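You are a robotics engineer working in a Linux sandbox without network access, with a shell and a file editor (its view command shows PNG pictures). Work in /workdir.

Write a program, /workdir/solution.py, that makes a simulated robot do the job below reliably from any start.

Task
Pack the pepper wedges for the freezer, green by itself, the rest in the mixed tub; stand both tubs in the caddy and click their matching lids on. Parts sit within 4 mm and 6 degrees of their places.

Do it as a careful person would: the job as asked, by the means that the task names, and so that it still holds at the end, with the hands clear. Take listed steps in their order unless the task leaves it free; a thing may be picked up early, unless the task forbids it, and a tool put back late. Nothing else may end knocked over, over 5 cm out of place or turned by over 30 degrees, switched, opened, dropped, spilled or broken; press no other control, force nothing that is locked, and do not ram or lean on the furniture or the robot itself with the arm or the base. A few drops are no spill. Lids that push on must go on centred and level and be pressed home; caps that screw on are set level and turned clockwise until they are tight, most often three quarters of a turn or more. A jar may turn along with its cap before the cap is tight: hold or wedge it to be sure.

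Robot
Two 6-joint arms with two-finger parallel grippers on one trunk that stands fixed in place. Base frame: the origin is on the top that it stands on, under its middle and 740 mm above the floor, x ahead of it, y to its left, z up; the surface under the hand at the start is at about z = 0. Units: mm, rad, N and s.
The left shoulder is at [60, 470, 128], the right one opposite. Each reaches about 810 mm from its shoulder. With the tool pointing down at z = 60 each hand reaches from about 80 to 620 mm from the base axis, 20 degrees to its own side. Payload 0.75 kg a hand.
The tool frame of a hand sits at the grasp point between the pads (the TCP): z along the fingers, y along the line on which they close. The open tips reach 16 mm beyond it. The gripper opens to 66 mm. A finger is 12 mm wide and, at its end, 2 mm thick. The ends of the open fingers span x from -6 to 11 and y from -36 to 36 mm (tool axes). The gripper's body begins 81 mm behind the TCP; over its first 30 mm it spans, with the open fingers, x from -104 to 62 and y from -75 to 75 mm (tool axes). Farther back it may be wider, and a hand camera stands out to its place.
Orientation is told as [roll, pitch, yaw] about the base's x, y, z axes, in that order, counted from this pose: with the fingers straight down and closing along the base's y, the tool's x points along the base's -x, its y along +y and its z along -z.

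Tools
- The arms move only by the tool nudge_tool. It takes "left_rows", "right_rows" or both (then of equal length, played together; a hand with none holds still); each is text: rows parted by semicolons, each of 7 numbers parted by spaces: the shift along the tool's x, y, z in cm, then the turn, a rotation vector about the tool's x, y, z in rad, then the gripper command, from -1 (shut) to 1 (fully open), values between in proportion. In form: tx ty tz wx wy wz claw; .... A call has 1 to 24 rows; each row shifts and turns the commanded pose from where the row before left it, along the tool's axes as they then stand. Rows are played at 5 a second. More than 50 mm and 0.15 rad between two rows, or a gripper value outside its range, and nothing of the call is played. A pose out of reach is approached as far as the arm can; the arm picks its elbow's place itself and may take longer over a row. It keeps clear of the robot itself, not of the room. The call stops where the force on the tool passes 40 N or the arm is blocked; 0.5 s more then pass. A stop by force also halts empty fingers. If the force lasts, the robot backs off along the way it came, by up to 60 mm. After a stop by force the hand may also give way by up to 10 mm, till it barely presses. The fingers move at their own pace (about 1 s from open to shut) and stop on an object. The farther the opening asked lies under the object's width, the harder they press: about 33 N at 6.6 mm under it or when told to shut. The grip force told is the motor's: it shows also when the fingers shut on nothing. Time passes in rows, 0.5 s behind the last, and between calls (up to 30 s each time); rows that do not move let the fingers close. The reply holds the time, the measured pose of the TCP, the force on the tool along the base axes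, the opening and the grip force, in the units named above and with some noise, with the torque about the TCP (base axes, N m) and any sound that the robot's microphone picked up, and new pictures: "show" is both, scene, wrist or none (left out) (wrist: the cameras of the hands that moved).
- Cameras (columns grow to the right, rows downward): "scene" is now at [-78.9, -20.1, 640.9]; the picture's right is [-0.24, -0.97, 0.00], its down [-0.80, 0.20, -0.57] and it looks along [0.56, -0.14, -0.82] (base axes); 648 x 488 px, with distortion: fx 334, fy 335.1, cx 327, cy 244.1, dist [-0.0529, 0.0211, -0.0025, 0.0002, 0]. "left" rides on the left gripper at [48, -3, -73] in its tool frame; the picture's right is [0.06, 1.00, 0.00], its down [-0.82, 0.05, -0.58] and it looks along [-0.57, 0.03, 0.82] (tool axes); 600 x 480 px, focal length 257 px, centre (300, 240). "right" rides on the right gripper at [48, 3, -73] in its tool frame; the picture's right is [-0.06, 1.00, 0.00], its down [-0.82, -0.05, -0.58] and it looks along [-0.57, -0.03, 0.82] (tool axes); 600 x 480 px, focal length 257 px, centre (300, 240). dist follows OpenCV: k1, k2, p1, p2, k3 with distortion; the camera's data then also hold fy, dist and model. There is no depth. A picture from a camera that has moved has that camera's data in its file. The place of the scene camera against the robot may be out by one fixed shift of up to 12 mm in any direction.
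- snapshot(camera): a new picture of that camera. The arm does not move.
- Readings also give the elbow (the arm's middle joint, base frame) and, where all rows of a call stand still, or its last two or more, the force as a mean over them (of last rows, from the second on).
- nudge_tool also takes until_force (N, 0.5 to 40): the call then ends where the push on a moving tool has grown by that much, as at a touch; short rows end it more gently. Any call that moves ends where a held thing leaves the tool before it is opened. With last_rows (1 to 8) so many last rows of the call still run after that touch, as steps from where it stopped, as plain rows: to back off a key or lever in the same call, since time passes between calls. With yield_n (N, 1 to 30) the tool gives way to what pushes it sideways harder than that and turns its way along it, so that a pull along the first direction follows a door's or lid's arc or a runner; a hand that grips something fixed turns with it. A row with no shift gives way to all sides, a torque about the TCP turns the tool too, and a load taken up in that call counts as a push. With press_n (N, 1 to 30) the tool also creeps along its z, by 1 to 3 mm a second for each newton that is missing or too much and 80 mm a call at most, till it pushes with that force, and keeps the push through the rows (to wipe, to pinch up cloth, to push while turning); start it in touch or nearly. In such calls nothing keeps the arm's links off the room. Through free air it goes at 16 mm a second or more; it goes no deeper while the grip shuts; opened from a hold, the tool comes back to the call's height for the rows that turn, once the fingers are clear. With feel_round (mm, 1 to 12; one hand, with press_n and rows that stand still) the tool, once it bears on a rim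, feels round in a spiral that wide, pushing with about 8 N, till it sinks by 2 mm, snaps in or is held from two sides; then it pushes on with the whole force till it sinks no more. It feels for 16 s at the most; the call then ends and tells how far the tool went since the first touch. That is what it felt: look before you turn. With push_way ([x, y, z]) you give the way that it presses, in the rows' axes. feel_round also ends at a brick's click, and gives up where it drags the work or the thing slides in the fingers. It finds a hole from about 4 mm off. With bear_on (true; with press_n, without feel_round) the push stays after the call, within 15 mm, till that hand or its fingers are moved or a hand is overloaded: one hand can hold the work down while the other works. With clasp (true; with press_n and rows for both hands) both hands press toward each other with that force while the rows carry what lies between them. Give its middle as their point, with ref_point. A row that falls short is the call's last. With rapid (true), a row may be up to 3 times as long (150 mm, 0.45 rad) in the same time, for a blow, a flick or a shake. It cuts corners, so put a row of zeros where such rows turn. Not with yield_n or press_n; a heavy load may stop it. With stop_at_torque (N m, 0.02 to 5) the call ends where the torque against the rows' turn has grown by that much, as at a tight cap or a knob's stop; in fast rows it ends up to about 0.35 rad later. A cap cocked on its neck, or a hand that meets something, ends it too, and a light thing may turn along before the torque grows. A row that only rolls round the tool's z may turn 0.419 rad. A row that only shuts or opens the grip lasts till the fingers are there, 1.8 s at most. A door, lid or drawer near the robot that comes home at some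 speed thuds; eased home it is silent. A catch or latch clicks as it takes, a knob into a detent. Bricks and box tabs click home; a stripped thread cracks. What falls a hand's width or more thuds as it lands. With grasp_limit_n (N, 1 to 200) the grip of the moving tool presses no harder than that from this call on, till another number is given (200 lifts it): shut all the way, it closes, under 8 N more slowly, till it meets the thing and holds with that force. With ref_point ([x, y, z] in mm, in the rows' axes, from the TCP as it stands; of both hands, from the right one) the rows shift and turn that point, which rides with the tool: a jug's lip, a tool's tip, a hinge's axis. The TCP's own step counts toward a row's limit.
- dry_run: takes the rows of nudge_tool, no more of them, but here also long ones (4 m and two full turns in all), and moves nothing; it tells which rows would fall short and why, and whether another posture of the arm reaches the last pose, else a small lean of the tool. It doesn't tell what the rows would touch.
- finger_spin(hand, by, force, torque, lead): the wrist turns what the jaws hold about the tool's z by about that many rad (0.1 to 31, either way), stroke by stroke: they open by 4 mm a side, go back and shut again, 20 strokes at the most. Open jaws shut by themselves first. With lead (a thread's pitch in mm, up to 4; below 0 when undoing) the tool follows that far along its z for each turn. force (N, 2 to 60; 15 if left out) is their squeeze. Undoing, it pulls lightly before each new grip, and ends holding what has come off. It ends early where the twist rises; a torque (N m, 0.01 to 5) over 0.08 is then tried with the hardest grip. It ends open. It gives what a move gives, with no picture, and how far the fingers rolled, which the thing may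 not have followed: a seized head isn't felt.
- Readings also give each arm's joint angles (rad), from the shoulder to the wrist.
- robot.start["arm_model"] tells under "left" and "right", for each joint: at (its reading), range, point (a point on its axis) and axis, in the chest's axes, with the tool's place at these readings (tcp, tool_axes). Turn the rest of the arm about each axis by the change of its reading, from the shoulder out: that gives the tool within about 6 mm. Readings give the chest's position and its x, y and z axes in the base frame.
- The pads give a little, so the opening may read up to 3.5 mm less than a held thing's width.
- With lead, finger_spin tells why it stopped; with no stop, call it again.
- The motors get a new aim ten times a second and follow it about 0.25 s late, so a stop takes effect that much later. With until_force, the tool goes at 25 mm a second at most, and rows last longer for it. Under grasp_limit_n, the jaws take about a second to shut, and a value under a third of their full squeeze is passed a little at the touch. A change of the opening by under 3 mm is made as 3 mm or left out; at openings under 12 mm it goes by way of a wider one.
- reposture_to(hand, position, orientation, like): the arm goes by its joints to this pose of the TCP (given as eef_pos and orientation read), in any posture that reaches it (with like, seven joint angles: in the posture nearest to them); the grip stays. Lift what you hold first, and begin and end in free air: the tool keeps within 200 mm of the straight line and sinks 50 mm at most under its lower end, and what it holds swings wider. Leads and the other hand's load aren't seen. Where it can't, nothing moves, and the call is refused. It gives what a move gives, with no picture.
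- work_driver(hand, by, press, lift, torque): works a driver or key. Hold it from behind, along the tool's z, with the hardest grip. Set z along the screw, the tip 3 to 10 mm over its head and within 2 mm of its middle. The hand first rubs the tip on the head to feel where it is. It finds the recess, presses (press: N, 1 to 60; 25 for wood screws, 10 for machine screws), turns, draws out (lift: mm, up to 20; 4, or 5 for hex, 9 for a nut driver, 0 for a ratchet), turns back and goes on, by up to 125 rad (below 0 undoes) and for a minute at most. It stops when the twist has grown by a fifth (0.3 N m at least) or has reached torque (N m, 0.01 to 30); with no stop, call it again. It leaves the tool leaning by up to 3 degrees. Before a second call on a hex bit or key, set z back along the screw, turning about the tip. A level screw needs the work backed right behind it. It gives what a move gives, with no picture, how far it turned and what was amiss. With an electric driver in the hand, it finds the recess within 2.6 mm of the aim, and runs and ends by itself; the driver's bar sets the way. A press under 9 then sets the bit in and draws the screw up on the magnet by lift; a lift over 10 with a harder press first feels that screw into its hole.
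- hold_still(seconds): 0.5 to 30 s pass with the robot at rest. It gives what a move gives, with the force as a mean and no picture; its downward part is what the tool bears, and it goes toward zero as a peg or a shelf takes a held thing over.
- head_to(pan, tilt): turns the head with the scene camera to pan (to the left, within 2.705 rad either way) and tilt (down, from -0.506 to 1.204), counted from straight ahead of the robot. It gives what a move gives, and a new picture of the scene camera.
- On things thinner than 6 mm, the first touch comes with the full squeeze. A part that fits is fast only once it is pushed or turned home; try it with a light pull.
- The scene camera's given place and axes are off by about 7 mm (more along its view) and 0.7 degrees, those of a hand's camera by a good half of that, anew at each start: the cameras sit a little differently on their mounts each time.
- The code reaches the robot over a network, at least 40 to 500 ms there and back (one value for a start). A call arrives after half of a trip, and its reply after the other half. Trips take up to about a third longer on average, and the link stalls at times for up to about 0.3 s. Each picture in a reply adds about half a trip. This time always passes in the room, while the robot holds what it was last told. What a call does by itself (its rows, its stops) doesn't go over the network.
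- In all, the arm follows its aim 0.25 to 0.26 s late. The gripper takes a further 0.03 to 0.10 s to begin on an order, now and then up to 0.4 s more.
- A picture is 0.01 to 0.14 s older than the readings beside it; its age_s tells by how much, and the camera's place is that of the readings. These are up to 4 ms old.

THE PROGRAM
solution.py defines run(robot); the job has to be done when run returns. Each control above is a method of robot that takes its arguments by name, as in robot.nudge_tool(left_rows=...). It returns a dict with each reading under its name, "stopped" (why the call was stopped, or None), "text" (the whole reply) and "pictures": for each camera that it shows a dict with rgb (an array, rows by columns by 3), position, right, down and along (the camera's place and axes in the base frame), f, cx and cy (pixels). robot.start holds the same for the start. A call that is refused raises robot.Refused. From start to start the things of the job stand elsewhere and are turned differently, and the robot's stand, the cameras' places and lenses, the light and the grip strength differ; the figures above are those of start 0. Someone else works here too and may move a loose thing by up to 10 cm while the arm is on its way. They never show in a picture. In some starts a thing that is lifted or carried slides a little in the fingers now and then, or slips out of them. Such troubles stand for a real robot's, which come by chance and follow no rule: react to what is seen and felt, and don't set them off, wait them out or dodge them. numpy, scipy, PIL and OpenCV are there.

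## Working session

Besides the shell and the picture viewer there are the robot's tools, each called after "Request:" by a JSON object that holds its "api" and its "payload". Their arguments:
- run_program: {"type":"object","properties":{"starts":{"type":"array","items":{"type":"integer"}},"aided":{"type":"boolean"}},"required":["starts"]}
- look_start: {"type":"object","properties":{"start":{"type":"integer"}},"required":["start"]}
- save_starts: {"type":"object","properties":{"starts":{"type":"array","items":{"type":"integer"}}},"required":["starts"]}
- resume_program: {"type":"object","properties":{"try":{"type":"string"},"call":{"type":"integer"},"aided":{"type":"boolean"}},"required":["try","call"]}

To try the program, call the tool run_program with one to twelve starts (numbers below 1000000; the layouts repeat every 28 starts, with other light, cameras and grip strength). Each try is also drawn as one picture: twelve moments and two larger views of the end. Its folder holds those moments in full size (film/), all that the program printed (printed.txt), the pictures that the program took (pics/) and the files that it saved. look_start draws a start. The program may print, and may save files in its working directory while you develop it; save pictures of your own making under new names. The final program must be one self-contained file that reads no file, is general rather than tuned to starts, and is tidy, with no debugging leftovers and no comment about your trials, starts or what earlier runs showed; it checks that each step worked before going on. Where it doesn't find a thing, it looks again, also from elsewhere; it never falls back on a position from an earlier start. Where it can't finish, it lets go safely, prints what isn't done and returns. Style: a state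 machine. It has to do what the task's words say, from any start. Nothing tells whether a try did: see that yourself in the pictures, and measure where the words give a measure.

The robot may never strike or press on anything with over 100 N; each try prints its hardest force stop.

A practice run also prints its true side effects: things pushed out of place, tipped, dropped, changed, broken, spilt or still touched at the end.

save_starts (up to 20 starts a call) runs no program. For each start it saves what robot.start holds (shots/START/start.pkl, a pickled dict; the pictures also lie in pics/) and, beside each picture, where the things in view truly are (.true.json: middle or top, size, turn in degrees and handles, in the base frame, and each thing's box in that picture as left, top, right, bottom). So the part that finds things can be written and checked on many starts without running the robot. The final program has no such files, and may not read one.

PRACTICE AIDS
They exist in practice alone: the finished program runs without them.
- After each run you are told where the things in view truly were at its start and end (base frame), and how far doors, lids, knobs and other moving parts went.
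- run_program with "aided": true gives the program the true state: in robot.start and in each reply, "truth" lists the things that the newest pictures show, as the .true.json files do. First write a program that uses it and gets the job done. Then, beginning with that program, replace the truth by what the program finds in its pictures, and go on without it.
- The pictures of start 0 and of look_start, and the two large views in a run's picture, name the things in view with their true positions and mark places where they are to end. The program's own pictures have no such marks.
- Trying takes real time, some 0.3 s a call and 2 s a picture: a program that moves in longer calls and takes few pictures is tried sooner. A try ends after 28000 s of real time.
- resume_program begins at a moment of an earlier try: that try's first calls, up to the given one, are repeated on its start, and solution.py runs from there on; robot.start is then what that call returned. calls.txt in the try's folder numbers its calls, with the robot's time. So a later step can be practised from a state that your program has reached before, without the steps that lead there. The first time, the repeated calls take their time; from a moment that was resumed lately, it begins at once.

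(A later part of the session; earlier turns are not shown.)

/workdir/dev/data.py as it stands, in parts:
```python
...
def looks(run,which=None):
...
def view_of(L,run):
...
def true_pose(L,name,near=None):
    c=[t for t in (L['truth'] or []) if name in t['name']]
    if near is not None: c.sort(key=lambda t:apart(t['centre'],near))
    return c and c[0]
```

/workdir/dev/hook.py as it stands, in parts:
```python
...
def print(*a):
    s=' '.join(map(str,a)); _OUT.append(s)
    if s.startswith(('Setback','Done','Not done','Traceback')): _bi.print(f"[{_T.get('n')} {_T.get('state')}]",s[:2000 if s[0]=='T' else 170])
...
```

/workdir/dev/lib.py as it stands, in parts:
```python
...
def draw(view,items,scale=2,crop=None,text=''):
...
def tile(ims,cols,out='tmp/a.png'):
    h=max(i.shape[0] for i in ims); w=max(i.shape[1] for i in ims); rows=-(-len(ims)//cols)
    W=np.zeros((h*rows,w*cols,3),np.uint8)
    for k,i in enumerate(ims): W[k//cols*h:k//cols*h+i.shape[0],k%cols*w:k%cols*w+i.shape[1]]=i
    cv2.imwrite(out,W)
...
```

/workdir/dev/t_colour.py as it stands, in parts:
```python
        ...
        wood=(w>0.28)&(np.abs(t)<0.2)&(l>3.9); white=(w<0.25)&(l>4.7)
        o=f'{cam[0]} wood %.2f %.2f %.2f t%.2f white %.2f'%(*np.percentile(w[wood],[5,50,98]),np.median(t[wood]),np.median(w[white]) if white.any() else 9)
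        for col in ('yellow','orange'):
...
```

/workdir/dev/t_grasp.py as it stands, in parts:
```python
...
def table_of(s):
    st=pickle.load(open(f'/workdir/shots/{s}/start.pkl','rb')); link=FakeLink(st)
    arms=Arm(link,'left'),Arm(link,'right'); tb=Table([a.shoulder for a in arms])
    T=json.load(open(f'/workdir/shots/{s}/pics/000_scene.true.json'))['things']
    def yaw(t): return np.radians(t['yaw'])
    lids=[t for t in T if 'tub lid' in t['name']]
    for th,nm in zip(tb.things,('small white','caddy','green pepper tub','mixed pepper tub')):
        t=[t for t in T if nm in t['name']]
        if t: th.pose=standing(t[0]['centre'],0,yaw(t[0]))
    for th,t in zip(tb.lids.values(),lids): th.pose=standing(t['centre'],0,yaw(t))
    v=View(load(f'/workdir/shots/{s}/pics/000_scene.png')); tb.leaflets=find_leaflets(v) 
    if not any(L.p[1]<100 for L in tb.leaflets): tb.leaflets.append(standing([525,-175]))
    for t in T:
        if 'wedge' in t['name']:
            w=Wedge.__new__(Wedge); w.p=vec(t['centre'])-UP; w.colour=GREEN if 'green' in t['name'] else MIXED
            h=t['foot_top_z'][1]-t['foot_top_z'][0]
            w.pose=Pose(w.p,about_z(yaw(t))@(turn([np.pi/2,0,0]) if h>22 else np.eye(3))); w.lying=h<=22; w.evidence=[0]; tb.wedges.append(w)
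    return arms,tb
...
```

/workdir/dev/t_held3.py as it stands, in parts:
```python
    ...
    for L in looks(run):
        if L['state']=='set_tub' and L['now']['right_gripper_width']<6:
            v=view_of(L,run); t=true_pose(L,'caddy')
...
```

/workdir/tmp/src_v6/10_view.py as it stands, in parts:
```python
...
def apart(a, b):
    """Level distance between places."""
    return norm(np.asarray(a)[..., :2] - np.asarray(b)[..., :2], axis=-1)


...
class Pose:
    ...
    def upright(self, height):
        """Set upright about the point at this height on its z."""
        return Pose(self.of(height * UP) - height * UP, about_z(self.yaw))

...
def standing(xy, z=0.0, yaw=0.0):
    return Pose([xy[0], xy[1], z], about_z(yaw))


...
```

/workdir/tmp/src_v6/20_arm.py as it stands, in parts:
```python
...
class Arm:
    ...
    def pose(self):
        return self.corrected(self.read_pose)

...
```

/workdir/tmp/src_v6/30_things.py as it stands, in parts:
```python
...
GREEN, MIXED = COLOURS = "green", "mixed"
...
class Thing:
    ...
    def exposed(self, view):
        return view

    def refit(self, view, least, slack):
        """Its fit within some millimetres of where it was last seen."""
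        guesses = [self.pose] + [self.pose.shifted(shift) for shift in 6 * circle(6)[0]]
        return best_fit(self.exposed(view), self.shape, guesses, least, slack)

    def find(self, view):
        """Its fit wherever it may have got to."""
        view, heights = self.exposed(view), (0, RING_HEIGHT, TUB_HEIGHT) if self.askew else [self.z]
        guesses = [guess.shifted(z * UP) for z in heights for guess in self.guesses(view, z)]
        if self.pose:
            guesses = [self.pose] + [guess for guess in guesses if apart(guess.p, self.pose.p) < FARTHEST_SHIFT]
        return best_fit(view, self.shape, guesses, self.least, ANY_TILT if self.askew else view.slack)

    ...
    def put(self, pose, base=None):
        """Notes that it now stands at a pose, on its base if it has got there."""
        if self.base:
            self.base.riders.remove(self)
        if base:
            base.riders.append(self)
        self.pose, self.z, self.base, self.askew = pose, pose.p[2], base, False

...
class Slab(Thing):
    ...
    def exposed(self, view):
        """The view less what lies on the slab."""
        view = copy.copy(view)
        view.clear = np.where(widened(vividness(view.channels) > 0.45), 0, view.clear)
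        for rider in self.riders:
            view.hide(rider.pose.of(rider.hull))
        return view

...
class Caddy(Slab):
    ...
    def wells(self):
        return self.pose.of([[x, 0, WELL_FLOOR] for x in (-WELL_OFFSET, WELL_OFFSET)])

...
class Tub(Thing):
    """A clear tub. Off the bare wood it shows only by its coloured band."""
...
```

```bash
cd /workdir; awk '/^\[2[0-9][0-9]\]|^\[3[0-1][0-9]\]/{p=1} /^\[3[2-9][0-9]\]/{p=0} p' runs/025_start23/trace.txt | cut -c1-200 | head -120; ls runs/025_start23/pics | sed -n 40,80p | tr '\n' ' '
```

```text
[206] t=388 drop_wedge right 
     207 to [ 393.5 -362.1  125. ] 2 miss [-4.5 -4.6 -0.7] 0.6 lean 0 tw -0.0 F [8.4, 3.7, -1.8]
     level tilt [1.7 2.4 0. ] rise -0.9 trust 3 merit 0.43
     sight mixed tub True [ 392.5 -360.2    0.3] [-0.5 -3.2] merit 0.43 
     209 to [ 410.7 -354.5   83.8] 1 miss [ 0.8 -1.4 -2.6] 0.1 lean 0 tw -0.0 F [-10.7, -4.3, -0.7]
     210 to [ 410.7 -354.5   45.8] 1 miss [ 0.1 -0.2 -1.5] 0.3 lean 0 tw -0.0 F [1.8, -0.8, 5.4]
     grip (33.3,) 33.3
     212 to [ 410.3 -353.9  122.7] 1 miss [1.4 2.1 2.7] 0.3 lean 0 tw -0.0 F [0.3, -0.7, -8.0]
     level tilt [ 1.4 -0.1  0. ] rise -0.8 trust 8 merit 0.46
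     sight mixed tub True [ 394.2 -361.9    0.6] [ 1.2 -4.9] merit 0.46 
[213] t=400 survey right 
     214 to [ 280. -490.  260.] 2 miss [-2.2 -3.2  2.9] 0.3 lean 0 tw 0.1 F [1.1, 0.5, -6.2]
     wedges [] leaflets [array([ 485.7, -148.9]), array([491.4, 544.8])]
[215] t=404 pick_tub right 
     216 to [ 276.9 -131.5  135. ] 2 miss [-1.5  1.  -0.9] 0.2 lean 0 tw -0.0 F [-5.5, -10.3, -1.7]
     level tilt [4.  0.4 0. ] rise -0.0 trust 14 merit 0.57
     sight caddy True [ 279.  -128.7   -0. ] [1.  3.3] merit 0.57 
     218 to [ 229.8 -321.5  125. ] 2 miss [-0.9 -0.6 -0.9] 0.4 lean 0 tw -0.0 F [6.2, 8.0, 0.4]
     level tilt [2.7 2.3 0. ] rise -0.5 trust 9 merit 0.58
     sight green tub True [ 232.1 -322.7   -0.4] [ 2.1 -2.7] merit 0.58 
     220 to [ 261.2 -367.1   95.2] 2 miss [ 0.5 -0.5 -0.7] 0.4 lean 7 tw 0.2 F [0.6, 1.3, 6.1]
     level tilt [1.7 2.4 0. ] rise 1.8 trust 8 merit 0.47
     sight green tub True [ 225.8 -326.7   -1.6] [-4.2 -6.7] merit 0.47 
     222 to [ 253.6 -368.8   71.7] 1 miss [-1.6  1.  -1.5] 0.5 lean 7 tw 0.1 F [2.1, -0.9, 5.1]
     223 to [ 252.5 -366.9   53.4] 1 miss [-0.7  1.1 -1.3] 0.3 lean 7 tw 0.1 F [1.4, -0.5, 6.0]
     224 to [ 252.2 -366.5   49.4] 1 miss [-0.3  0.9 -1. ] 0.2 lean 7 tw 0.1 F [1.6, -1.1, 6.9]
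     grip (0, 200) 2.0
     226 to [ 251.8 -365.9   77.8] 1 miss [-0.1  0.3  2.8] 0.6 lean 7 tw 0.1 F [1.4, 0.2, -9.1]
[226] t=422 set_tub right 
     227 to [ 271.6 -122.7   87.4] 3 miss [ 4.6 -1.6 -0.6] 0.4 lean 7 tw 0.1 F [2.0, 1.5, 4.1]
     load shift [ 0.5 -2.   2.1] [-0.7  0.6  0.1]
     caddy refit (array([ 0.4, -0.6, -1.1]), '0.41')
     229 to [ 270.3 -123.2   74.9] 1 miss [-1.8  0.4 -2.1] 0.3 lean 7 tw 0.1 F [2.5, 1.9, 4.3]
     230 to [ 270.3 -123.2   53.9] 1 miss [-0.5  0.6 -1.1] 0.2 lean 7 tw 0.1 F [0.6, 0.6, 4.7]
     press (3, 1.4) None moved [ 0.6  0.7 -1.8] F [0.2, 1.8, 7.8]
     grip (9.9,) 9.9
     233 to [ 274.  -125.2   88.9] 1 miss [ 0.8 -0.   3. ] 0.1 lean 7 tw 0.1 F [-0.4, -1.2, -7.7]
     234 to [ 229.1 -102.6  125. ] 2 miss [1.7 1.  4.2] 0.5 lean 0 tw -0.0 F [1.6, 2.4, -6.5]
     sight green tub True [230.5 -95.5   2.9] [0.5 4.5] merit 0.35 
[235] t=436 survey right 
     236 to [ 280. -490.  260.] 2 miss [-1.1  1.5  0. ] 0.5 lean 0 tw 0.1 F [-7.5, 2.2, -7.9]
     wedges [] leaflets [array([ 485.8, -148.9]), array([491.5, 544.9])]
[237] t=441 pick_tub right 
     238 to [ 277.5 -131.8  135. ] 2 miss [-1.9  2.8 -2.5] 0.4 lean 0 tw -0.0 F [-6.7, -10.6, -1.3]
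     level tilt [4.2 0.9 0. ] rise 0.2 trust 11 merit 0.50
     sight caddy True [ 278.8 -129.1   -0.2] [0.8 2.9] merit 0.50 
     240 to [ 394.8 -359.2  125. ] 2 miss [ 1.7 -1.3 -1.4] 0.4 lean 0 tw -0.0 F [-10.7, -2.5, -2.7]
     level tilt [1.7 2.  0. ] rise -0.1 trust 8 merit 0.53
     sight mixed tub True [ 393.4 -361.    -0.4] [ 0.4 -4. ] merit 0.53 
     242 to [ 396.4 -414.    95.2] 2 miss [-0.8  0.4  1. ] 0.3 lean 7 tw -0.1 F [12.9, 2.4, 0.0]
     level tilt [1.5 0.9 0. ] rise 3.3 trust 9 merit 0.44
     sight mixed tub True [ 387.8 -360.4   -2.6] [-5.2 -3.4] merit 0.44 
     244 to [ 390.8 -410.7   70.6] 1 miss [-1.5  1.5 -3.1] 0.4 lean 7 tw -0.1 F [1.9, -0.3, 5.5]
     245 to [ 390.8 -408.5   52.3] 1 miss [-0.9  0.1 -1.4] 0.6 lean 7 tw -0.1 F [2.1, 0.0, 5.4]
     246 to [ 390.8 -408.1   48.3] 1 miss [-0.5  0.8 -1.5] 0.2 lean 7 tw -0.1 F [1.3, -0.8, 5.2]
     grip (0, 200) 1.9
     248 to [ 389.9 -406.4   76.1] 1 miss [1.2 0.7 2.6] 0.4 lean 7 tw -0.1 F [0.4, 1.3, -8.7]
[248] t=460 set_tub right 
     249 to [ 355.4 -195.9   86.6] 3 miss [-0.7 -0.8 -1.9] 0.5 lean 7 tw -0.2 F [1.4, 1.7, 5.9]
     load shift [ 1.3 -0.5  1.1] [ 0.2 -0.2 -0. ]
     caddy refit None
Setback: the caddy is not where it was
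[250] t=464 recover right 
     grip (0,) 1.9
[251] t=466 put_down right 
     252 to [ 402.2 -307.    82.8] 3 miss [ 0.3 -1.5 -0.2] 0.2 lean 7 tw -0.4 F [1.7, 1.9, 5.0]
     load shift [-0.6 -1.7  1.4] [-0.3  1.1  0.1]
     254 to [ 401.8 -305.6   50.2] 2 miss [ 0.1 -0.  -0.2] 0.1 lean 7 tw -0.4 F [0.6, -0.1, 5.0]
     press (3, 1.4) None moved [ 0.   0.3 -5.2] F [3.2, 1.1, 9.5]
     grip (9.9,) 9.5
     257 to [ 401.1 -311.2   88.2] 1 miss [ 1.8 -2.1  3.7] 0.4 lean 7 tw -0.4 F [-1.3, 1.6, -7.4]
[257] t=477 survey right 
     258 to [ 280. -490.  260.] 2 miss [-1.9 -0.5 -0.4] 0.5 lean 0 tw 0.1 F [2.1, 1.0, -6.9]
     wedges [] leaflets [array([ 485.6, -148.9]), array([491.5, 544.9])]
[259] t=480 pick_tub right 
     260 to [ 277.6 -131.8  135. ] 2 miss [3.2 2.2 4.8] 0.1 lean 0 tw -0.0 F [-5.5, -10.0, -2.0]
     level tilt [4.1 1.1 0. ] rise 0.5 trust 10 merit 0.48
     sight caddy True [ 278.9 -129.5   -0.4] [0.9 2.5] merit 0.48 
     262 to [ 406.4 -261.2  125. ] 2 miss [3.2 3.3 0.5] 0.7 lean 0 tw -0.0 F [-11.6, -6.2, -2.7]
     level tilt [2.  2.1 0. ] rise 0.1 trust 8 merit 0.51
     sight mixed tub True [ 405.8 -262.1   -0.3] [ 1.8 -2.1] merit 0.51 
     264 to [ 408.8 -315.1   95.3] 2 miss [-0.8  2.3  0.4] 0.7 lean 7 tw -0.4 F [12.3, 6.2, -0.6]
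     level tilt [1.8 1.3 0. ] rise 3.7 trust 9 merit 0.46
     sight mixed tub True [ 400.4 -262.    -3.3] [-3.6 -2. ] merit 0.46 
     266 to [ 403.4 -312.3   70. ] 1 miss [-0.6  0.6 -1.7] 0.1 lean 7 tw -0.4 F [2.8, -1.5, 6.3]
     267 to [ 403.4 -310.1   51.6] 1 miss [-0.4  0.3 -3.3] 0.5 lean 7 tw -0.4 F [1.3, 0.2, 4.5]
     grip (0, 200) 1.9
     269 to [ 402.9 -309.8   77.1] 1 miss [0.4 0.9 3. ] 0.3 lean 7 tw -0.4 F [0.6, 0.5, -7.9]
[269] t=498 set_tub right 
     270 to [ 344.5 -201.8   88. ] 3 miss [ 1.  -1.   0.5] 0.3 lean 7 tw -0.4 F [2.9, 0.2, 3.9]
     load shift [ 0.4 -1.5  2.6] [-0.4 -0.4 -0. ]
     caddy refit None
Setback: the caddy is not where it was
[271] t=500 recover right 
     grip (0,) 1.9
[272] t=502 put_down right 
     273 to [ 333.  -326.4   82.4] 3 miss [ 1.1 -0.1  0.2] 0.2 lean 7 tw -0.4 F [0.4, 1.6, 5.5]
     load shift [-0.1 -1.3  1.8] [-0.3  0.2  0. ]
     275 to [ 333.  -325.4   49.4] 2 miss [-0.3 -1.3 -0. ] 0.4 lean 8 tw -0.4 F [0.9, 0.2, 5.5]
     press (3, 1.4) None moved [ 0.2  0.1 -2.9] F [0.5, -0.2, 6.5]
     grip (9.9,) 9.9
     278 to [ 332.9 -332.8   90.8] 1 miss [ 1.1 -0.   3.9] 0.6 lean 8 tw -0.4 F [-0.8, 1.4, -8.0]
[278] t=512 survey right 
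     279 to [ 280. -490.  260.] 2 miss [0.8 0.2 2. ] 0.4 lean 0 tw 0.1 F [2.6, 0.9, -7.3]
     wedges [] leaflets [array([ 485.6, -148.9]), array([491.5, 544.9])]
[280] t=516 pick_tub right 
     281 to [ 277.5 -131.7  135. ] 2 miss [-0.3 -1.4  1. ] 0.3 lean 0 tw -0.0 F [-5.8, -10.3, -2.1]
     level tilt [4.3 0.4 0. ] rise -0.3 trust 10 merit 0.51
     sight caddy True [ 278.4 -129.     0.3] [0.4 3. ] merit 0.51 
     283 to [ 335.5 -281.1  125. ] 2 miss [-0.8 -1.4 -0.9] 0.3 lean 0 tw -0.0 F [9.5, 8.7, 0.8]
     level tilt [2.2 2.5 0. ] rise 0.7 trust 8 merit 0.52
     sight mixed tub True [ 335.7 -281.5   -0.5] [ 1.7 -2.5] merit 0.52 
     285 to [ 352.3 -331.9   95.2] 2 miss [ 1.7 -1.6 -0.4] 0.2 lean 7 tw -0.1 F [1.2, 1.0, 5.2]
     level tilt [2.7 2.2 0. ] rise 1.5 trust 10 merit 0.41
     sight mixed tub True [ 329.8 -283.4   -1.7] [-4.2 -4.4] merit 0.41 
     287 to [ 345.7 -331.3   71.6] 1 miss [-1.   0.5 -2.6] 0.3 lean 7 tw -0.1 F [2.1, -0.3, 5.6]
     288 to [ 345.1 -329.1   53.2] 1 miss [ 0.2  0.2 -0.4] 0.4 lean 7 tw -0.1 F [2.2, 1.1, 5.5]
     289 to [ 345.  -328.7   49.2] 1 miss [-0.5  0.4 -0.4] 0.2 lean 7 tw -0.1 F [3.0, 0.0, 4.6]
     grip (0, 200) 2.4
     291 to [ 344.1 -327.6   78.7] 1 miss [ 0.5 -0.2  2. ] 0.7 lean 7 tw -0.1 F [0.9, -0.5, -8.3]
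095_right.png 101_right.json 101_right.png 105_left.json 105_left.png 107_left.json 107_left.png 122_left.json 122_left.png 125_left.json 125_left.png 144_right.json 144_right.png 146_right.json 146_right.png 155_right.json 155_right.png 160_right.json 160_right.png 163_right.json 163_right.png 165_right.json 165_right.png 174_right.json 174_right.png 179_right.json 179_right.png 182_left.json 182_left.png 185_left.json 185_left.png 199_left.json 199_left.png 201_left.json 201_left.png 216_right.json 216_right.png 218_right.json 218_right.png 227_right.json 227_right.png 
```

```bash
cd /workdir; cat dev/data.py dev/lib.py dev/pics_of.py; grep -n -B3 -A12 "shut at 0" runs/025_start24/trace.txt | cut -c1-200 | head -40; grep -n -B22 "shut at 0" runs/025_start24/trace.txt | cut -c1-200
```

```text
"""looks(run) -> list of dicts for each picture the program took: file, side, call number, truth, opening, calibrated View."""
exec(open('/workdir/dev/lib.py').read())
class FakeLink:
    def __init__(s,start): s.now=start
def start_of(run):
    n=int(run.rstrip('/').split('start')[-1])
    st=pickle.load(open(f'/workdir/shots/{n%28}/start.pkl','rb')); return st
def looks(run,which=None):
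    log=pickle.load(open(run+'/log.pkl','rb'))
    files=sorted(f for f in glob.glob(run+'/pics/*.png') if not os.path.basename(f).startswith('000'))
    ents=[e for e in log if e['name'] in('snapshot','head_to')]
    files=files[len(files)-len(ents):]
    out=[]; now=None; k=0
    for e in log:
        if 'left_eef_pos' in e['reply']: now=e['reply']
        if e['name'] in('snapshot','head_to'):
            f=files[k]; k+=1
            out.append(dict(file=f,no=int(os.path.basename(f).split('_')[0]),side=f.split('_')[-1][:-4],n=e['n'],truth=e['reply'].get('truth'),now=now,look=e.get('look'),state=e.get('state')))
    return out
_M={}
def view_of(L,run):
    pic=load(L['file']); v=View(pic); side=L['side']
    if side=='scene':
        if L['look']: v.camera=Pose(*L['look']['camera'])
        return v
    w=L['now'][side+'_gripper_width']
    if L['look']:
        v.tool=Pose(*L['look']['tool']); v.camera=Pose(*L['look']['camera'])
    else:
        read=Pose(L['now'][side+'_eef_pos'],Rotation.from_euler('xyz',L['now'][side+'_orientation']).as_matrix()@DOWN)
        given=read.inv()*v.camera
        if (run,side) not in _M:
            p0=load(run+f'/pics/000_{side}.png'); v0=View(p0,given); rows=finger_marks(66)
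            f=max((fit_outline(v0,lambda e:rows,Pose([x,y,0]),[4,4,4,.005,.005,.005],(12,8,5,3,2)) for x,y in((0,0),(-5,-4),(-5,4),(5,-4),(5,4))),key=lambda f:f.merit)
            _M[run,side]=f.pose.inv()*given
        v.tool=read; v.camera=read*_M[run,side]
    for s in (-1,1):
        a,b,o,i=finger_edges(w,s); v.hide(v.tool.of([a,b,a+60*o,b+60*i,b+90*i,a+60*o+[-80,0,0]]),4)
    return v
def true_pose(L,name,near=None):
    c=[t for t in (L['truth'] or []) if name in t['name']]
    if near is not None: c.sort(key=lambda t:apart(t['centre'],near))
    return c and c[0]
import glob, json, pickle, sys, os
sys.path.insert(0,'/workdir/dev')
from PIL import Image
for _f in sorted(glob.glob('/workdir/src/[0-9]*.py')): exec(compile(open(_f).read(),_f,'exec'))
np.set_printoptions(linewidth=200,suppress=True,precision=2)
def load(path):
    d=json.load(open(path[:-4]+'.json')); d['rgb']=np.array(Image.open(path).convert('RGB')); return d
def draw(view,items,scale=2,crop=None,text=''):
    im=cv2.resize(np.clip(view.rgb,0,255).astype(np.uint8)[...,::-1],None,fx=scale,fy=scale,interpolation=cv2.INTER_CUBIC).copy()
    for pose,shape in items:
        rows=shape(pose.inv().of(view.camera.p)); e,a,w,s=find_edges(view,pose,rows,2)
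        px=view.project(pose.of(rows[:,:3]))
        for p,q,ww,ss in zip(px,e,w,s):
            col=(255,0,0) if not ss else (0,255,0) if ww>0 and norm(p-q)<1 else (0,0,255)
            cv2.circle(im,tuple(np.round((p+.5)*scale-.5).astype(int)),1,col,-1)
    if crop is not None: im=im[int(crop[1]*scale):int(crop[3]*scale),int(crop[0]*scale):int(crop[2]*scale)].copy()
    cv2.putText(im,text,(3,12),0,.45,(0,255,255)); return im
def tile(ims,cols,out='tmp/a.png'):
    h=max(i.shape[0] for i in ims); w=max(i.shape[1] for i in ims); rows=-(-len(ims)//cols)
    W=np.zeros((h*rows,w*cols,3),np.uint8)
    for k,i in enumerate(ims): W[k//cols*h:k//cols*h+i.shape[0],k%cols*w:k%cols*w+i.shape[1]]=i
    cv2.imwrite(out,W)
def bundle(obs,make,g0,slack,iters=6,reach=3):
    """obs: list of [view,pose]; make(g)->shape; fits shape numbers g with the poses."""
    from scipy.optimize import least_squares
    g=np.array(g0,float)
    for it in range(iters):
        E=[]
        for o in obs:
            o[1]=fit_outline(o[0],make(g),o[1],slack,(reach+2,reach,reach)).pose
            eye=o[1].inv().of(o[0].camera.p); rows=make(g)(eye); E.append((eye,)+find_edges(o[0],o[1],rows,reach if it<iters-2 else 2))
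        def res(x):
            out=[]
            for k,(o,(eye,e,a,w,s)) in enumerate(zip(obs,E)):
                d=x[len(g)+6*k:len(g)+6*k+6]; P=Pose(o[1].p+d[:3],turn(d[3:]/100)@o[1].R)
                rows=make(x[:len(g)],g)(eye)
                out.append(((o[0].project(P.of(rows[:,:3]))-e)*a).sum(1)*np.sqrt(w)); out.append(d*.02)
            return np.concatenate(out+[(x[:len(g)]-g0)*.1])
        r=least_squares(res,np.r_[g,np.zeros(6*len(obs))],loss='cauchy',f_scale=.5,max_nfev=12)
        g=r.x[:len(g)].copy()
        for k,o in enumerate(obs):
            d=r.x[len(g)+6*k:len(g)+6*k+6]; o[1]=Pose(o[1].p+d[:3],turn(d[3:]/100)@o[1].R)
        print(g,'rms',np.sqrt(np.mean(np.minimum(r.fun**2,1))).round(3))
    return g
def hand_view(e):
    """View of a collect.py log entry, with calibrated mount and finger mask."""
    v=View(e['reply']['pictures'][e['side']]); m=e['mount']; v.tool=v.camera*Pose(m[2],m[3]).inv(); v.camera=v.tool*Pose(m[0],m[1])
    for side in (-1,1):
        a,b,o,i=finger_edges(e['now'][e['side']+'_gripper_width'],side); v.hide(v.tool.of([a,b,a+60*o,b+60*i,b+90*i,a+60*o+[-80,0,0]]),4)
    return v
def bgr(v): return np.clip(v.rgb,0,255).astype(np.uint8)[...,::-1].copy()
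"""pics_of.py RUN state [side] -> lists picture files taken in a state"""
import sys
exec(open('/workdir/dev/data.py').read())
for L in looks(sys.argv[1]):
    if L['state'] in sys.argv[2].split(','): print(L['file'])
154-     124 to [458.5 122.4  32.4] 1 miss [ 1.2 -1.2 -0.2] 0.4 lean 24 tw -0.2 F [1.3, -1.0, 3.9]
155-     press (2, 1.2) None moved [ 0.5 -0.5 -3.6] F [-1.3, 0.6, 8.8]
156-     grip (0, 6) 0.0
157:Setback: the fingers have shut at 0 mm
158-[126] t=243 recover left 
159-     grip (8.0,) 8.0
160-     128 to [441.1 142.3  88.8] 1 miss [ 0.5  1.  -1.2] 0.2 lean 25 tw -0.2 F [11.3, -10.6, -3.5]
161-[128] t=247 survey left 
162-     129 to [280. 490. 260.] 2 miss [-1.6 -2.9 -0.1] 0.4 lean 0 tw -0.1 F [2.2, -0.3, -6.8]
163-     wedges [('g', 479, 121, 2), ('m', 242, 148, 5), ('g', 216, 95, 2)] leaflets [array([493.2, 537.2]), array([ 467.4, -148.6])]
164-[130] t=252 pick_wedge left ('mixed', array([241.9, 148.5,  12. ]))
165-     131 to [241.9 148.5 105. ] 2 miss [ 1.9  2.3 -3.4] 0.3 lean 0 tw -0.0 F [-4.6, 10.2, 0.9]
166-     level tilt [-3.1 -0.4  0. ] rise 1.4 trust 3 merit 0.75
167-     wedge [243.  150.3  16.9] axis z 0.0 crown z 1.0 misfit 0.5 (array([ 5. , -1.7, -1.1]), [10.0, 25.0])
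168-     133 to [242.8 147.3  72.5] 2 miss [-0.4  0.7  0. ] 0.3 lean 0 tw -0.6 F [0.2, -1.1, 4.9]
169-     level tilt [-2.9 -0.2  0. ] rise 2.3 trust 3 merit 0.61
135-     108 to [ 395.3 -306.2   83.4] 1 miss [ 2.3 -0.8 -0.5] 0.3 lean 0 tw -0.5 F [1.1, 0.9, 4.1]
136-     109 to [ 395.3 -306.2   45.4] 1 miss [ 2.6  0.3 -1. ] 0.1 lean 0 tw -0.5 F [3.1, -0.2, 5.5]
137-     grip (33.8,) 33.8
138-     111 to [ 397.6 -305.8  123.5] 1 miss [-2.2  0.9  0.4] 0.9 lean 0 tw -0.5 F [-1.0, -0.3, -8.6]
139-     level tilt [-1.5  0.5  0. ] rise 1.0 trust 8 merit 0.64
140-     sight mixed tub True [ 376.8 -306.6    0.3] [-1.2 -6.6] merit 0.64 
141-     113 to [ 280. -490.  260.] 2 miss [-1.4 -0.1  1.1] 0.7 lean 0 tw 0.1 F [1.3, 1.1, -8.6]
142-[113] t=217 pick_wedge left ('green', array([473.4, 123.7,   6.9]))
143-     114 to [473.4 123.7 105. ] 2 miss [-3.1 -2.  -1.2] 0.1 lean 1 tw -1.5 F [-16.1, 15.5, -3.5]
144-     level tilt [-3.5 -1.   0. ] rise 1.4 trust 4 merit 0.74
145-     wedge [465.3 119.4   6.9] axis z 0.0 crown z 1.0 misfit 0.4 (array([ 1.3, -3.6, -1.1]), [0.0, 15.0])
146-     116 to [451.9 135.2  60.7] 3 miss [-3.1  0.3  0.1] 0.6 lean 24 tw -0.2 F [1.5, -1.2, 5.6]
147-     wedge [463.6 116.9   6.9] axis z 0.0 crown z 1.0 misfit 0.9 (array([-0.4, -6.1, -1.1]), [0.0, 15.0])
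148-     118 to [443.6 118.3  64.8] 2 miss [-1.2 -0.4  1. ] 0.4 lean 21 tw -0.0 F [-9.5, 12.3, -1.0]
149-     wedge [470.  115.4   6.9] axis z 0.0 crown z 1.0 misfit 1.0 (array([ 6. , -7.6, -1.1]), [0.0, 15.0])
150-     120 to [456.6 131.3  60.7] 2 miss [-0.8 -0.1  1.7] 0.3 lean 24 tw -0.2 F [11.7, -11.8, -2.6]
151-     wedge [463.7 116.2   6.9] axis z 0.0 crown z 1.0 misfit 1.0 (array([-0.3, -6.8, -1.1]), [0.0, 15.0])
152-     122 to [453.  128.9  51.5] 1 miss [-1.7  1.1  1. ] 0.7 lean 24 tw -0.2 F [0.9, -1.5, 5.8]
153-     123 to [457.4 123.6  36. ] 1 miss [ 1.6 -2.5  1.5] 0.2 lean 24 tw -0.2 F [-8.7, 9.0, 2.4]
154-     124 to [458.5 122.4  32.4] 1 miss [ 1.2 -1.2 -0.2] 0.4 lean 24 tw -0.2 F [1.3, -1.0, 3.9]
155-     press (2, 1.2) None moved [ 0.5 -0.5 -3.6] F [-1.3, 0.6, 8.8]
156-     grip (0, 6) 0.0
157:Setback: the fingers have shut at 0 mm
```

```bash
cd /workdir; cat > tmp/a.py <<'E'
exec(open('/workdir/dev/data.py').read())
run='runs/025_start23'
Ls=[L for L in looks(run) if L['state']=='set_tub']
ims=[]
for L in Ls[:2]+Ls[-2:]:
    v=view_of(L,run); t=true_pose(L,'caddy'); c=Caddy()
    print(L['file'],t and (t['centre'],t.get('turn')), t and t.keys())
    yaw=np.radians(146)
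    c.pose=standing([278.8,-129.1],0,yaw)
    g=true_pose(L,'green pepper tub')
    if g and apart(g['centre'],c.wells).min()<10:
        tub=Tub(GREEN); tub.put(standing(c.wells[np.argmin(apart(g['centre'],c.wells))],4),c)
    f=c.refit(v,0.0,(8,8,2,.012,.012,.05))
    print(f.merit,f.shown,f.matched,f.errors,f.pose.p)
    ims.append(draw(c.exposed(v),[(f.pose,c.shape)],1.5,text=L['file'][-14:]))
tile(ims,2)
E
python3 tmp/a.py
```

```text
runs/025_start23/pics/266_right.png ([278.0, -132.0, 11.0], None) dict_keys(['name', 'centre', 'size', 'yaw', 'tilt', 'foot_top_z'])
0.4105235583185477 0.5331125827814569 0.5622489046976434 [0.16 0.12 0.58 0.01 0.01 0.  ] [ 279.03 -129.07   -0.68]
runs/025_start23/pics/274_right.png ([278.0, -132.0, 11.0], None) dict_keys(['name', 'centre', 'size', 'yaw', 'tilt', 'foot_top_z'])
0.544660169413963 0.5442622950819672 0.7382806611348347 [0.21 0.12 0.47 0.01 0.   0.  ] [ 281.   -123.73   -0.41]
runs/025_start23/pics/492_right.png ([278.0, -132.0, 11.0], None) dict_keys(['name', 'centre', 'size', 'yaw', 'tilt', 'foot_top_z'])
0.2604530036892256 0.2847682119205298 0.48807168832814046 [0.29 0.33 0.61 0.01 0.01 0.01] [ 273.15 -139.11   -3.2 ]
runs/025_start23/pics/499_right.png ([278.0, -132.0, 11.0], None) dict_keys(['name', 'centre', 'size', 'yaw', 'tilt', 'foot_top_z'])
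0.34491961277000754 0.5214521452145214 0.47765096625949766 [0.24 0.14 0.65 0.01 0.01 0.  ] [ 275.69 -134.74   -1.38]
```

View /workdir/tmp/a.png

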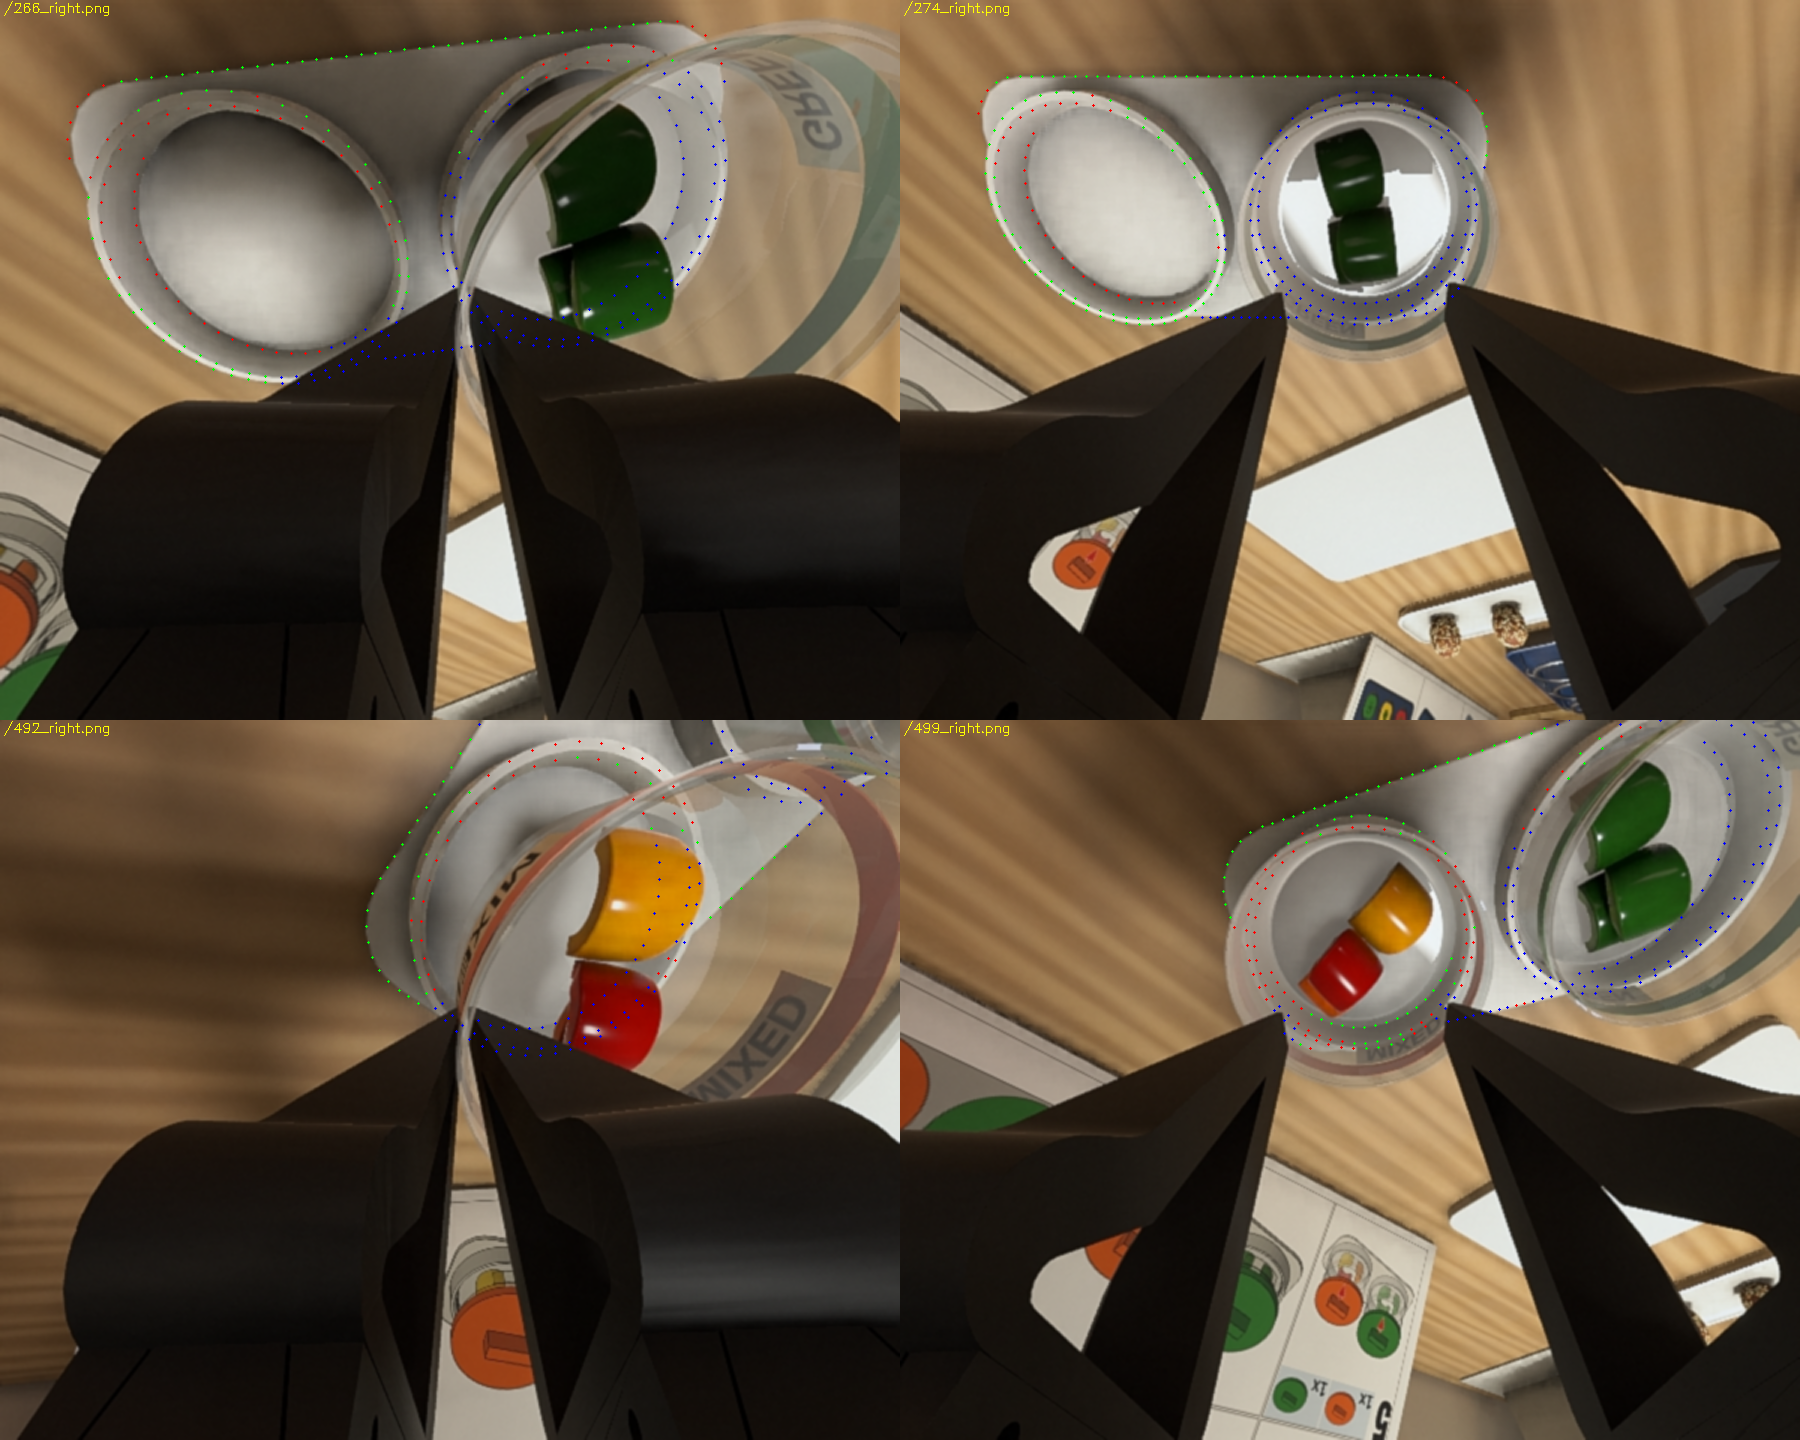

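```bash
cd /workdir; cat > tmp/a.py <<'E'
exec(open('/workdir/dev/data.py').read())
run='runs/025_start23'
Ls=[L for L in looks(run) if L['state']=='set_tub']
ims=[]
for L in Ls[2:]:
    v=view_of(L,run); t=true_pose(L,'caddy'); c=Caddy()
    yaw=np.radians(146)
    c.pose=standing([278.8,-129.1],0,yaw)
    tub=Tub(GREEN); tub.put(standing(c.wells[np.argmin(apart([229,-102],c.wells))],4),c)
    f=c.refit(v,0.0,(8,8,2,.012,.012,.05))
    print(L['file'],'%.2f %.2f %.2f'%(f.merit,f.shown,f.matched),f.errors,f.pose.p,np.degrees(f.pose.yaw))
    ims.append(draw(c.exposed(v),[(f.pose,c.shape)],1.5,crop=(100,0,600,330),text=L['file'][-14:]))
tile(ims[:6],2)
E
python3 tmp/a.py
```

```text
runs/025_start23/pics/289_right.png 0.23 0.34 0.39 [0.26 0.37 0.53 0.01 0.01 0.01] [ 274.08 -138.89   -3.05] 151.46351969998673
runs/025_start23/pics/311_right.png 0.30 0.33 0.52 [0.28 0.39 0.6  0.01 0.01 0.01] [ 273.37 -138.56   -3.49] 151.4384610825796
runs/025_start23/pics/334_right.png 0.26 0.32 0.46 [0.3  0.4  0.59 0.01 0.01 0.01] [ 274.12 -139.04   -2.85] 151.2911558637104
runs/025_start23/pics/357_right.png 0.28 0.35 0.48 [0.31 0.37 0.67 0.01 0.01 0.01] [ 273.77 -138.75   -3.1 ] 151.5444230541855
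runs/025_start23/pics/380_right.png 0.24 0.32 0.42 [0.26 0.36 0.54 0.01 0.01 0.01] [ 273.04 -139.67   -2.85] 151.66285906485592
runs/025_start23/pics/403_right.png 0.29 0.34 0.50 [0.28 0.33 0.61 0.01 0.01 0.01] [ 273.5  -138.69   -3.33] 151.41253429557946
runs/025_start23/pics/426_right.png 0.28 0.32 0.49 [0.29 0.36 0.57 0.01 0.01 0.01] [ 273.38 -140.06   -2.81] 151.6873053153041
runs/025_start23/pics/448_right.png 0.28 0.32 0.49 [0.3  0.39 0.63 0.01 0.01 0.01] [ 273.22 -139.13   -3.2 ] 151.5534855385336
runs/025_start23/pics/470_right.png 0.26 0.29 0.47 [0.27 0.39 0.6  0.01 0.01 0.01] [ 273.25 -140.29   -2.65] 151.83345420201715
runs/025_start23/pics/492_right.png 0.26 0.28 0.49 [0.29 0.33 0.61 0.01 0.01 0.01] [ 273.15 -139.11   -3.2 ] 151.6122712970923
runs/025_start23/pics/499_right.png 0.34 0.52 0.48 [0.24 0.14 0.65 0.01 0.01 0.  ] [ 275.69 -134.74   -1.38] 151.44108691472496
```

View /workdir/tmp/a.png

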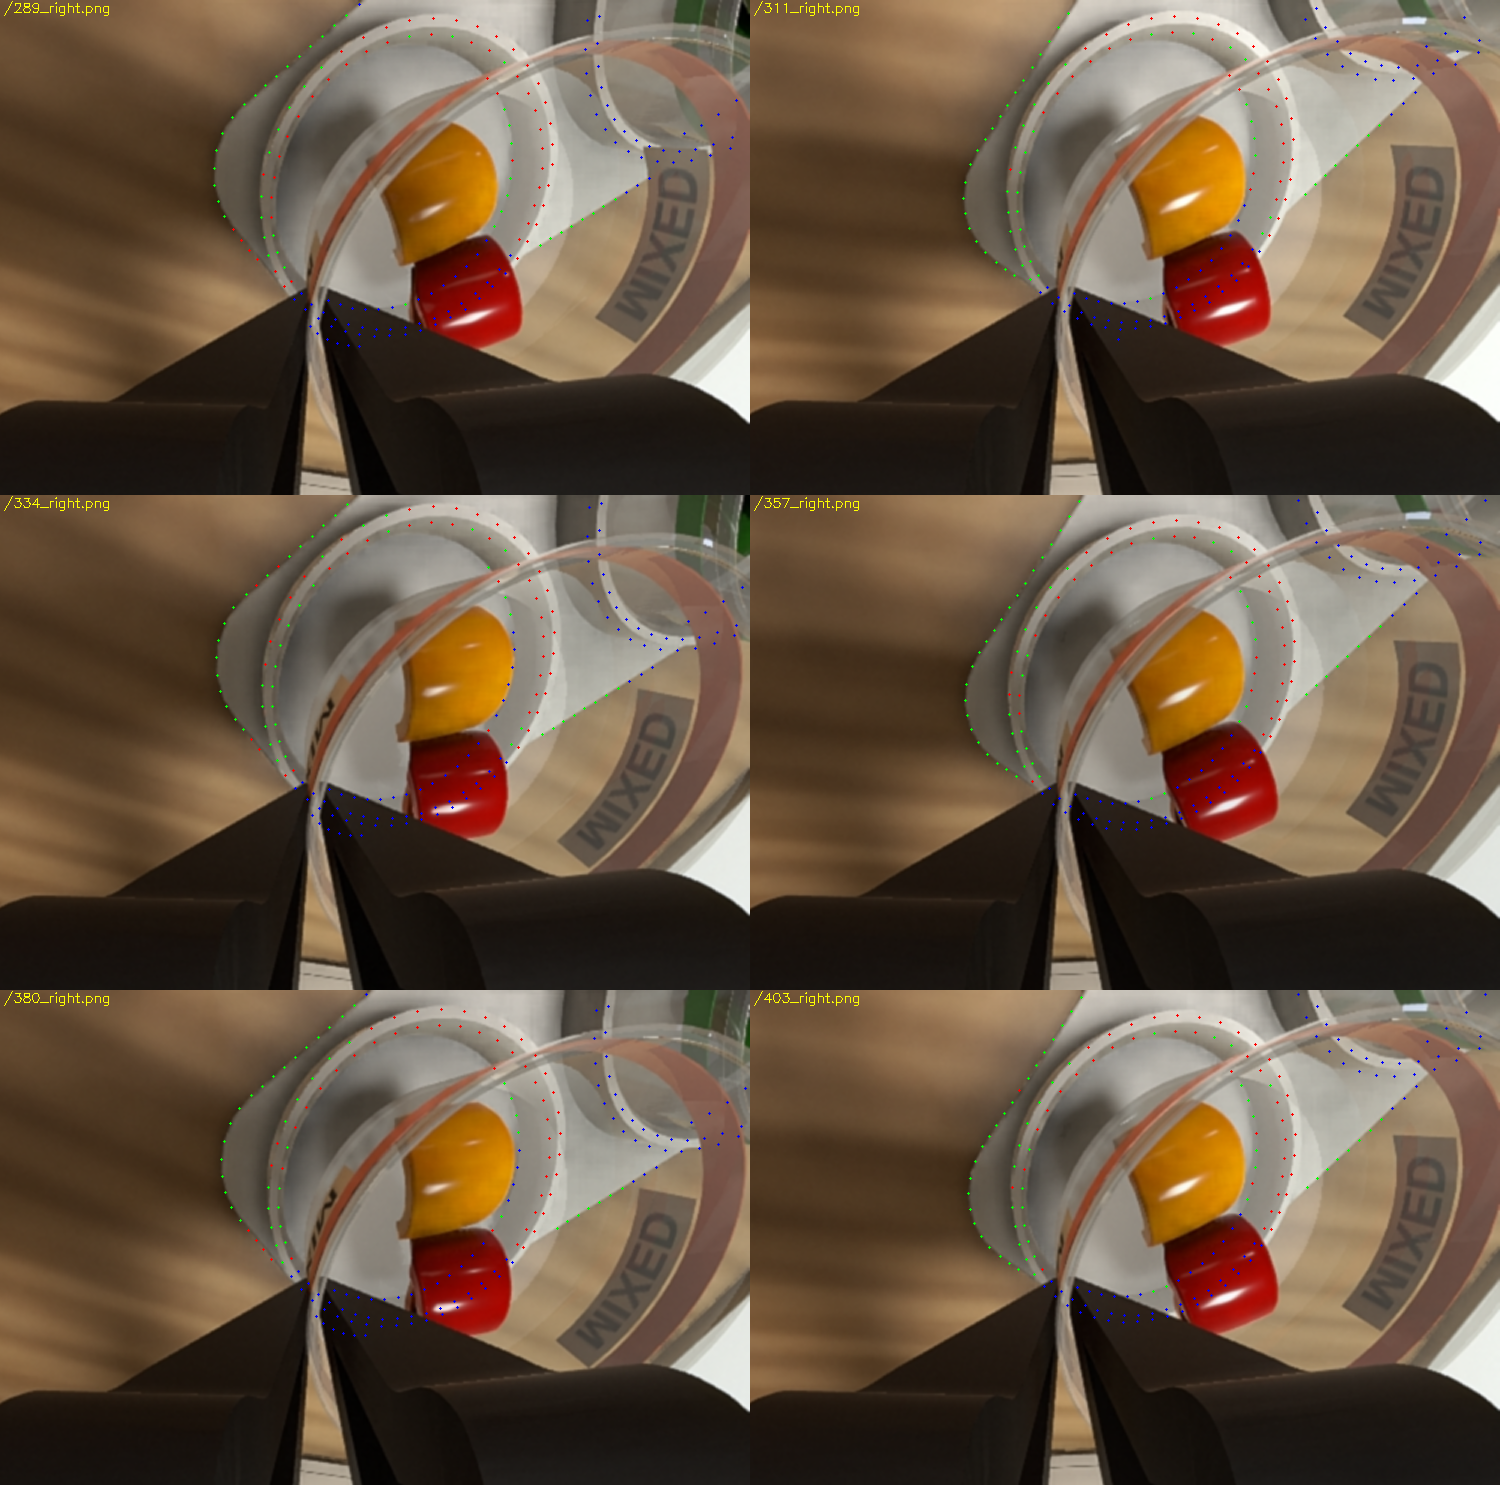

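```bash
cd /workdir; cat > tmp/a.py <<'E'
exec(open('/workdir/dev/data.py').read())
run='runs/025_start23'
A=looks(run)
for k,L in enumerate(A):
    if L['state']!='set_tub' or L['now']['right_gripper_width']>8: continue
    # the caddy look: first look of the pick_tub before
    j=k
    while A[j-1]['state'] in('pick_tub','set_tub'): j-=1
    v0=view_of(A[j],run); v0.slack=(20,20,4,.02,.02,.1); c=Caddy(); c.pose=standing([278,-132],0,np.radians(146))
    if k>40: tub=Tub(GREEN); 
    f0=c.find(v0); c.pose=f0.pose.upright(0)
    if A[j]['no']>270: tub=Tub(GREEN); tub.put(standing([230.5,-95.5],4),c)
    v=view_of(L,run)
    out=[]
    for slack in ((8,8,2,.012,.012,.05),(8,8,4,.03,.03,.08)):
        f=c.refit(v,0.0,slack)
        out.append('%.2f %.2f %.2f %s yaw %.1f tilt %s'%(f.merit,f.shown,f.matched,f.pose.p,np.degrees(f.pose.yaw),np.degrees(f.pose.R[:2,2])))
    print(L['no'],'prior',c.pose.p,'%.1f'%np.degrees(c.pose.yaw),'|',' | '.join(out))
E
python3 tmp/a.py; grep -h "caddy refit" runs/02[0-5]_*/trace.txt | sed 's/.*caddy refit//' | tr -d '()array[]' | awk '{print $NF}' | sort | uniq -c | tr '\n' ' '
```

```text
266 prior [ 279.27 -128.71   -0.08] 151.4 | 0.41 0.71 0.48 [ 279.34 -129.27   -1.17] yaw 151.8 tilt [-0.19 -1.06] | 0.43 0.71 0.50 [ 279.39 -129.28   -1.14] yaw 151.8 tilt [-0.33 -1.49]
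289 prior [ 279.1  -128.92    0.06] 151.6 | 0.08 0.33 0.13 [ 273.86 -135.15   -2.64] yaw 154.5 tilt [0.11 0.15] | 0.12 0.33 0.21 [ 274.51 -135.21   -5.96] yaw 154.4 tilt [0.53 0.84]
311 prior [ 279.12 -129.3    -0.24] 151.5 | 0.07 0.35 0.13 [ 276.66 -131.25   -1.42] yaw 150.4 tilt [ 0.13 -0.09] | 0.13 0.35 0.22 [ 275.47 -134.68   -7.68] yaw 154.6 tilt [1.34 0.81]
334 prior [ 278.58 -129.21    0.31] 151.5 | 0.07 0.33 0.13 [ 274.34 -134.32   -1.  ] yaw 153.6 tilt [-0.04  0.23] | 0.28 0.34 0.48 [ 272.61 -140.6     0.14] yaw 153.1 tilt [ 0.63 -0.65]
357 prior [ 278.24 -128.94    0.28] 151.6 | 0.08 0.34 0.14 [ 275.4  -132.06   -0.04] yaw 151.7 tilt [-0.03 -0.  ] | 0.13 0.33 0.23 [ 275.84 -134.72   -7.65] yaw 154.5 tilt [1.1  0.79]
380 prior [ 278.28 -129.3    -0.22] 151.6 | 0.08 0.34 0.14 [ 278.3  -127.41   -0.57] yaw 151.0 tilt [0.01 0.08] | 0.13 0.34 0.22 [ 274.01 -135.72   -6.02] yaw 154.8 tilt [1.15 1.12]
403 prior [ 278.48 -129.7     0.14] 151.6 | 0.08 0.34 0.13 [ 276.51 -131.13    0.14] yaw 150.4 tilt [ 0.04 -0.  ] | 0.13 0.33 0.22 [ 276.24 -135.24   -7.91] yaw 155.0 tilt [1.76 0.18]
426 prior [ 278.07 -129.67    0.31] 151.6 | 0.09 0.34 0.15 [ 275.5  -133.34    0.4 ] yaw 151.7 tilt [-0.    0.13] | 0.13 0.31 0.23 [ 274.86 -135.93   -6.53] yaw 154.6 tilt [0.8 0.8]
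448 prior [ 278.09 -129.55    0.18] 151.6 | 0.07 0.33 0.12 [ 276.91 -131.42   -0.54] yaw 150.3 tilt [ 0.09 -0.08] | 0.12 0.31 0.21 [ 275.7  -135.24   -7.83] yaw 154.8 tilt [1.22 0.5 ]
470 prior [ 278.3  -129.67    0.03] 151.5 | 0.08 0.31 0.14 [ 274.94 -133.95   -0.7 ] yaw 152.0 tilt [0.07 0.02] | 0.12 0.29 0.23 [ 274.34 -136.06   -6.3 ] yaw 154.6 tilt [1.05 0.85]
492 prior [ 278.14 -129.86    0.3 ] 151.6 | 0.27 0.28 0.51 [ 273.04 -139.26   -3.05] yaw 151.8 tilt [0.2  0.28] | 0.27 0.29 0.51 [ 273.75 -139.29   -4.35] yaw 151.6 tilt [ 0.09 -0.59]
      1 '0.25'       1 '0.26'       1 '0.27'       1 '0.28'       1 '0.29'       2 '0.30'       3 '0.31'       4 '0.32'       5 '0.33'       3 '0.34'       3 '0.35'       2 '0.36'       3 '0.37'       5 '0.39'       2 '0.40'       1 '0.41'       2 '0.42'       9 None 
```

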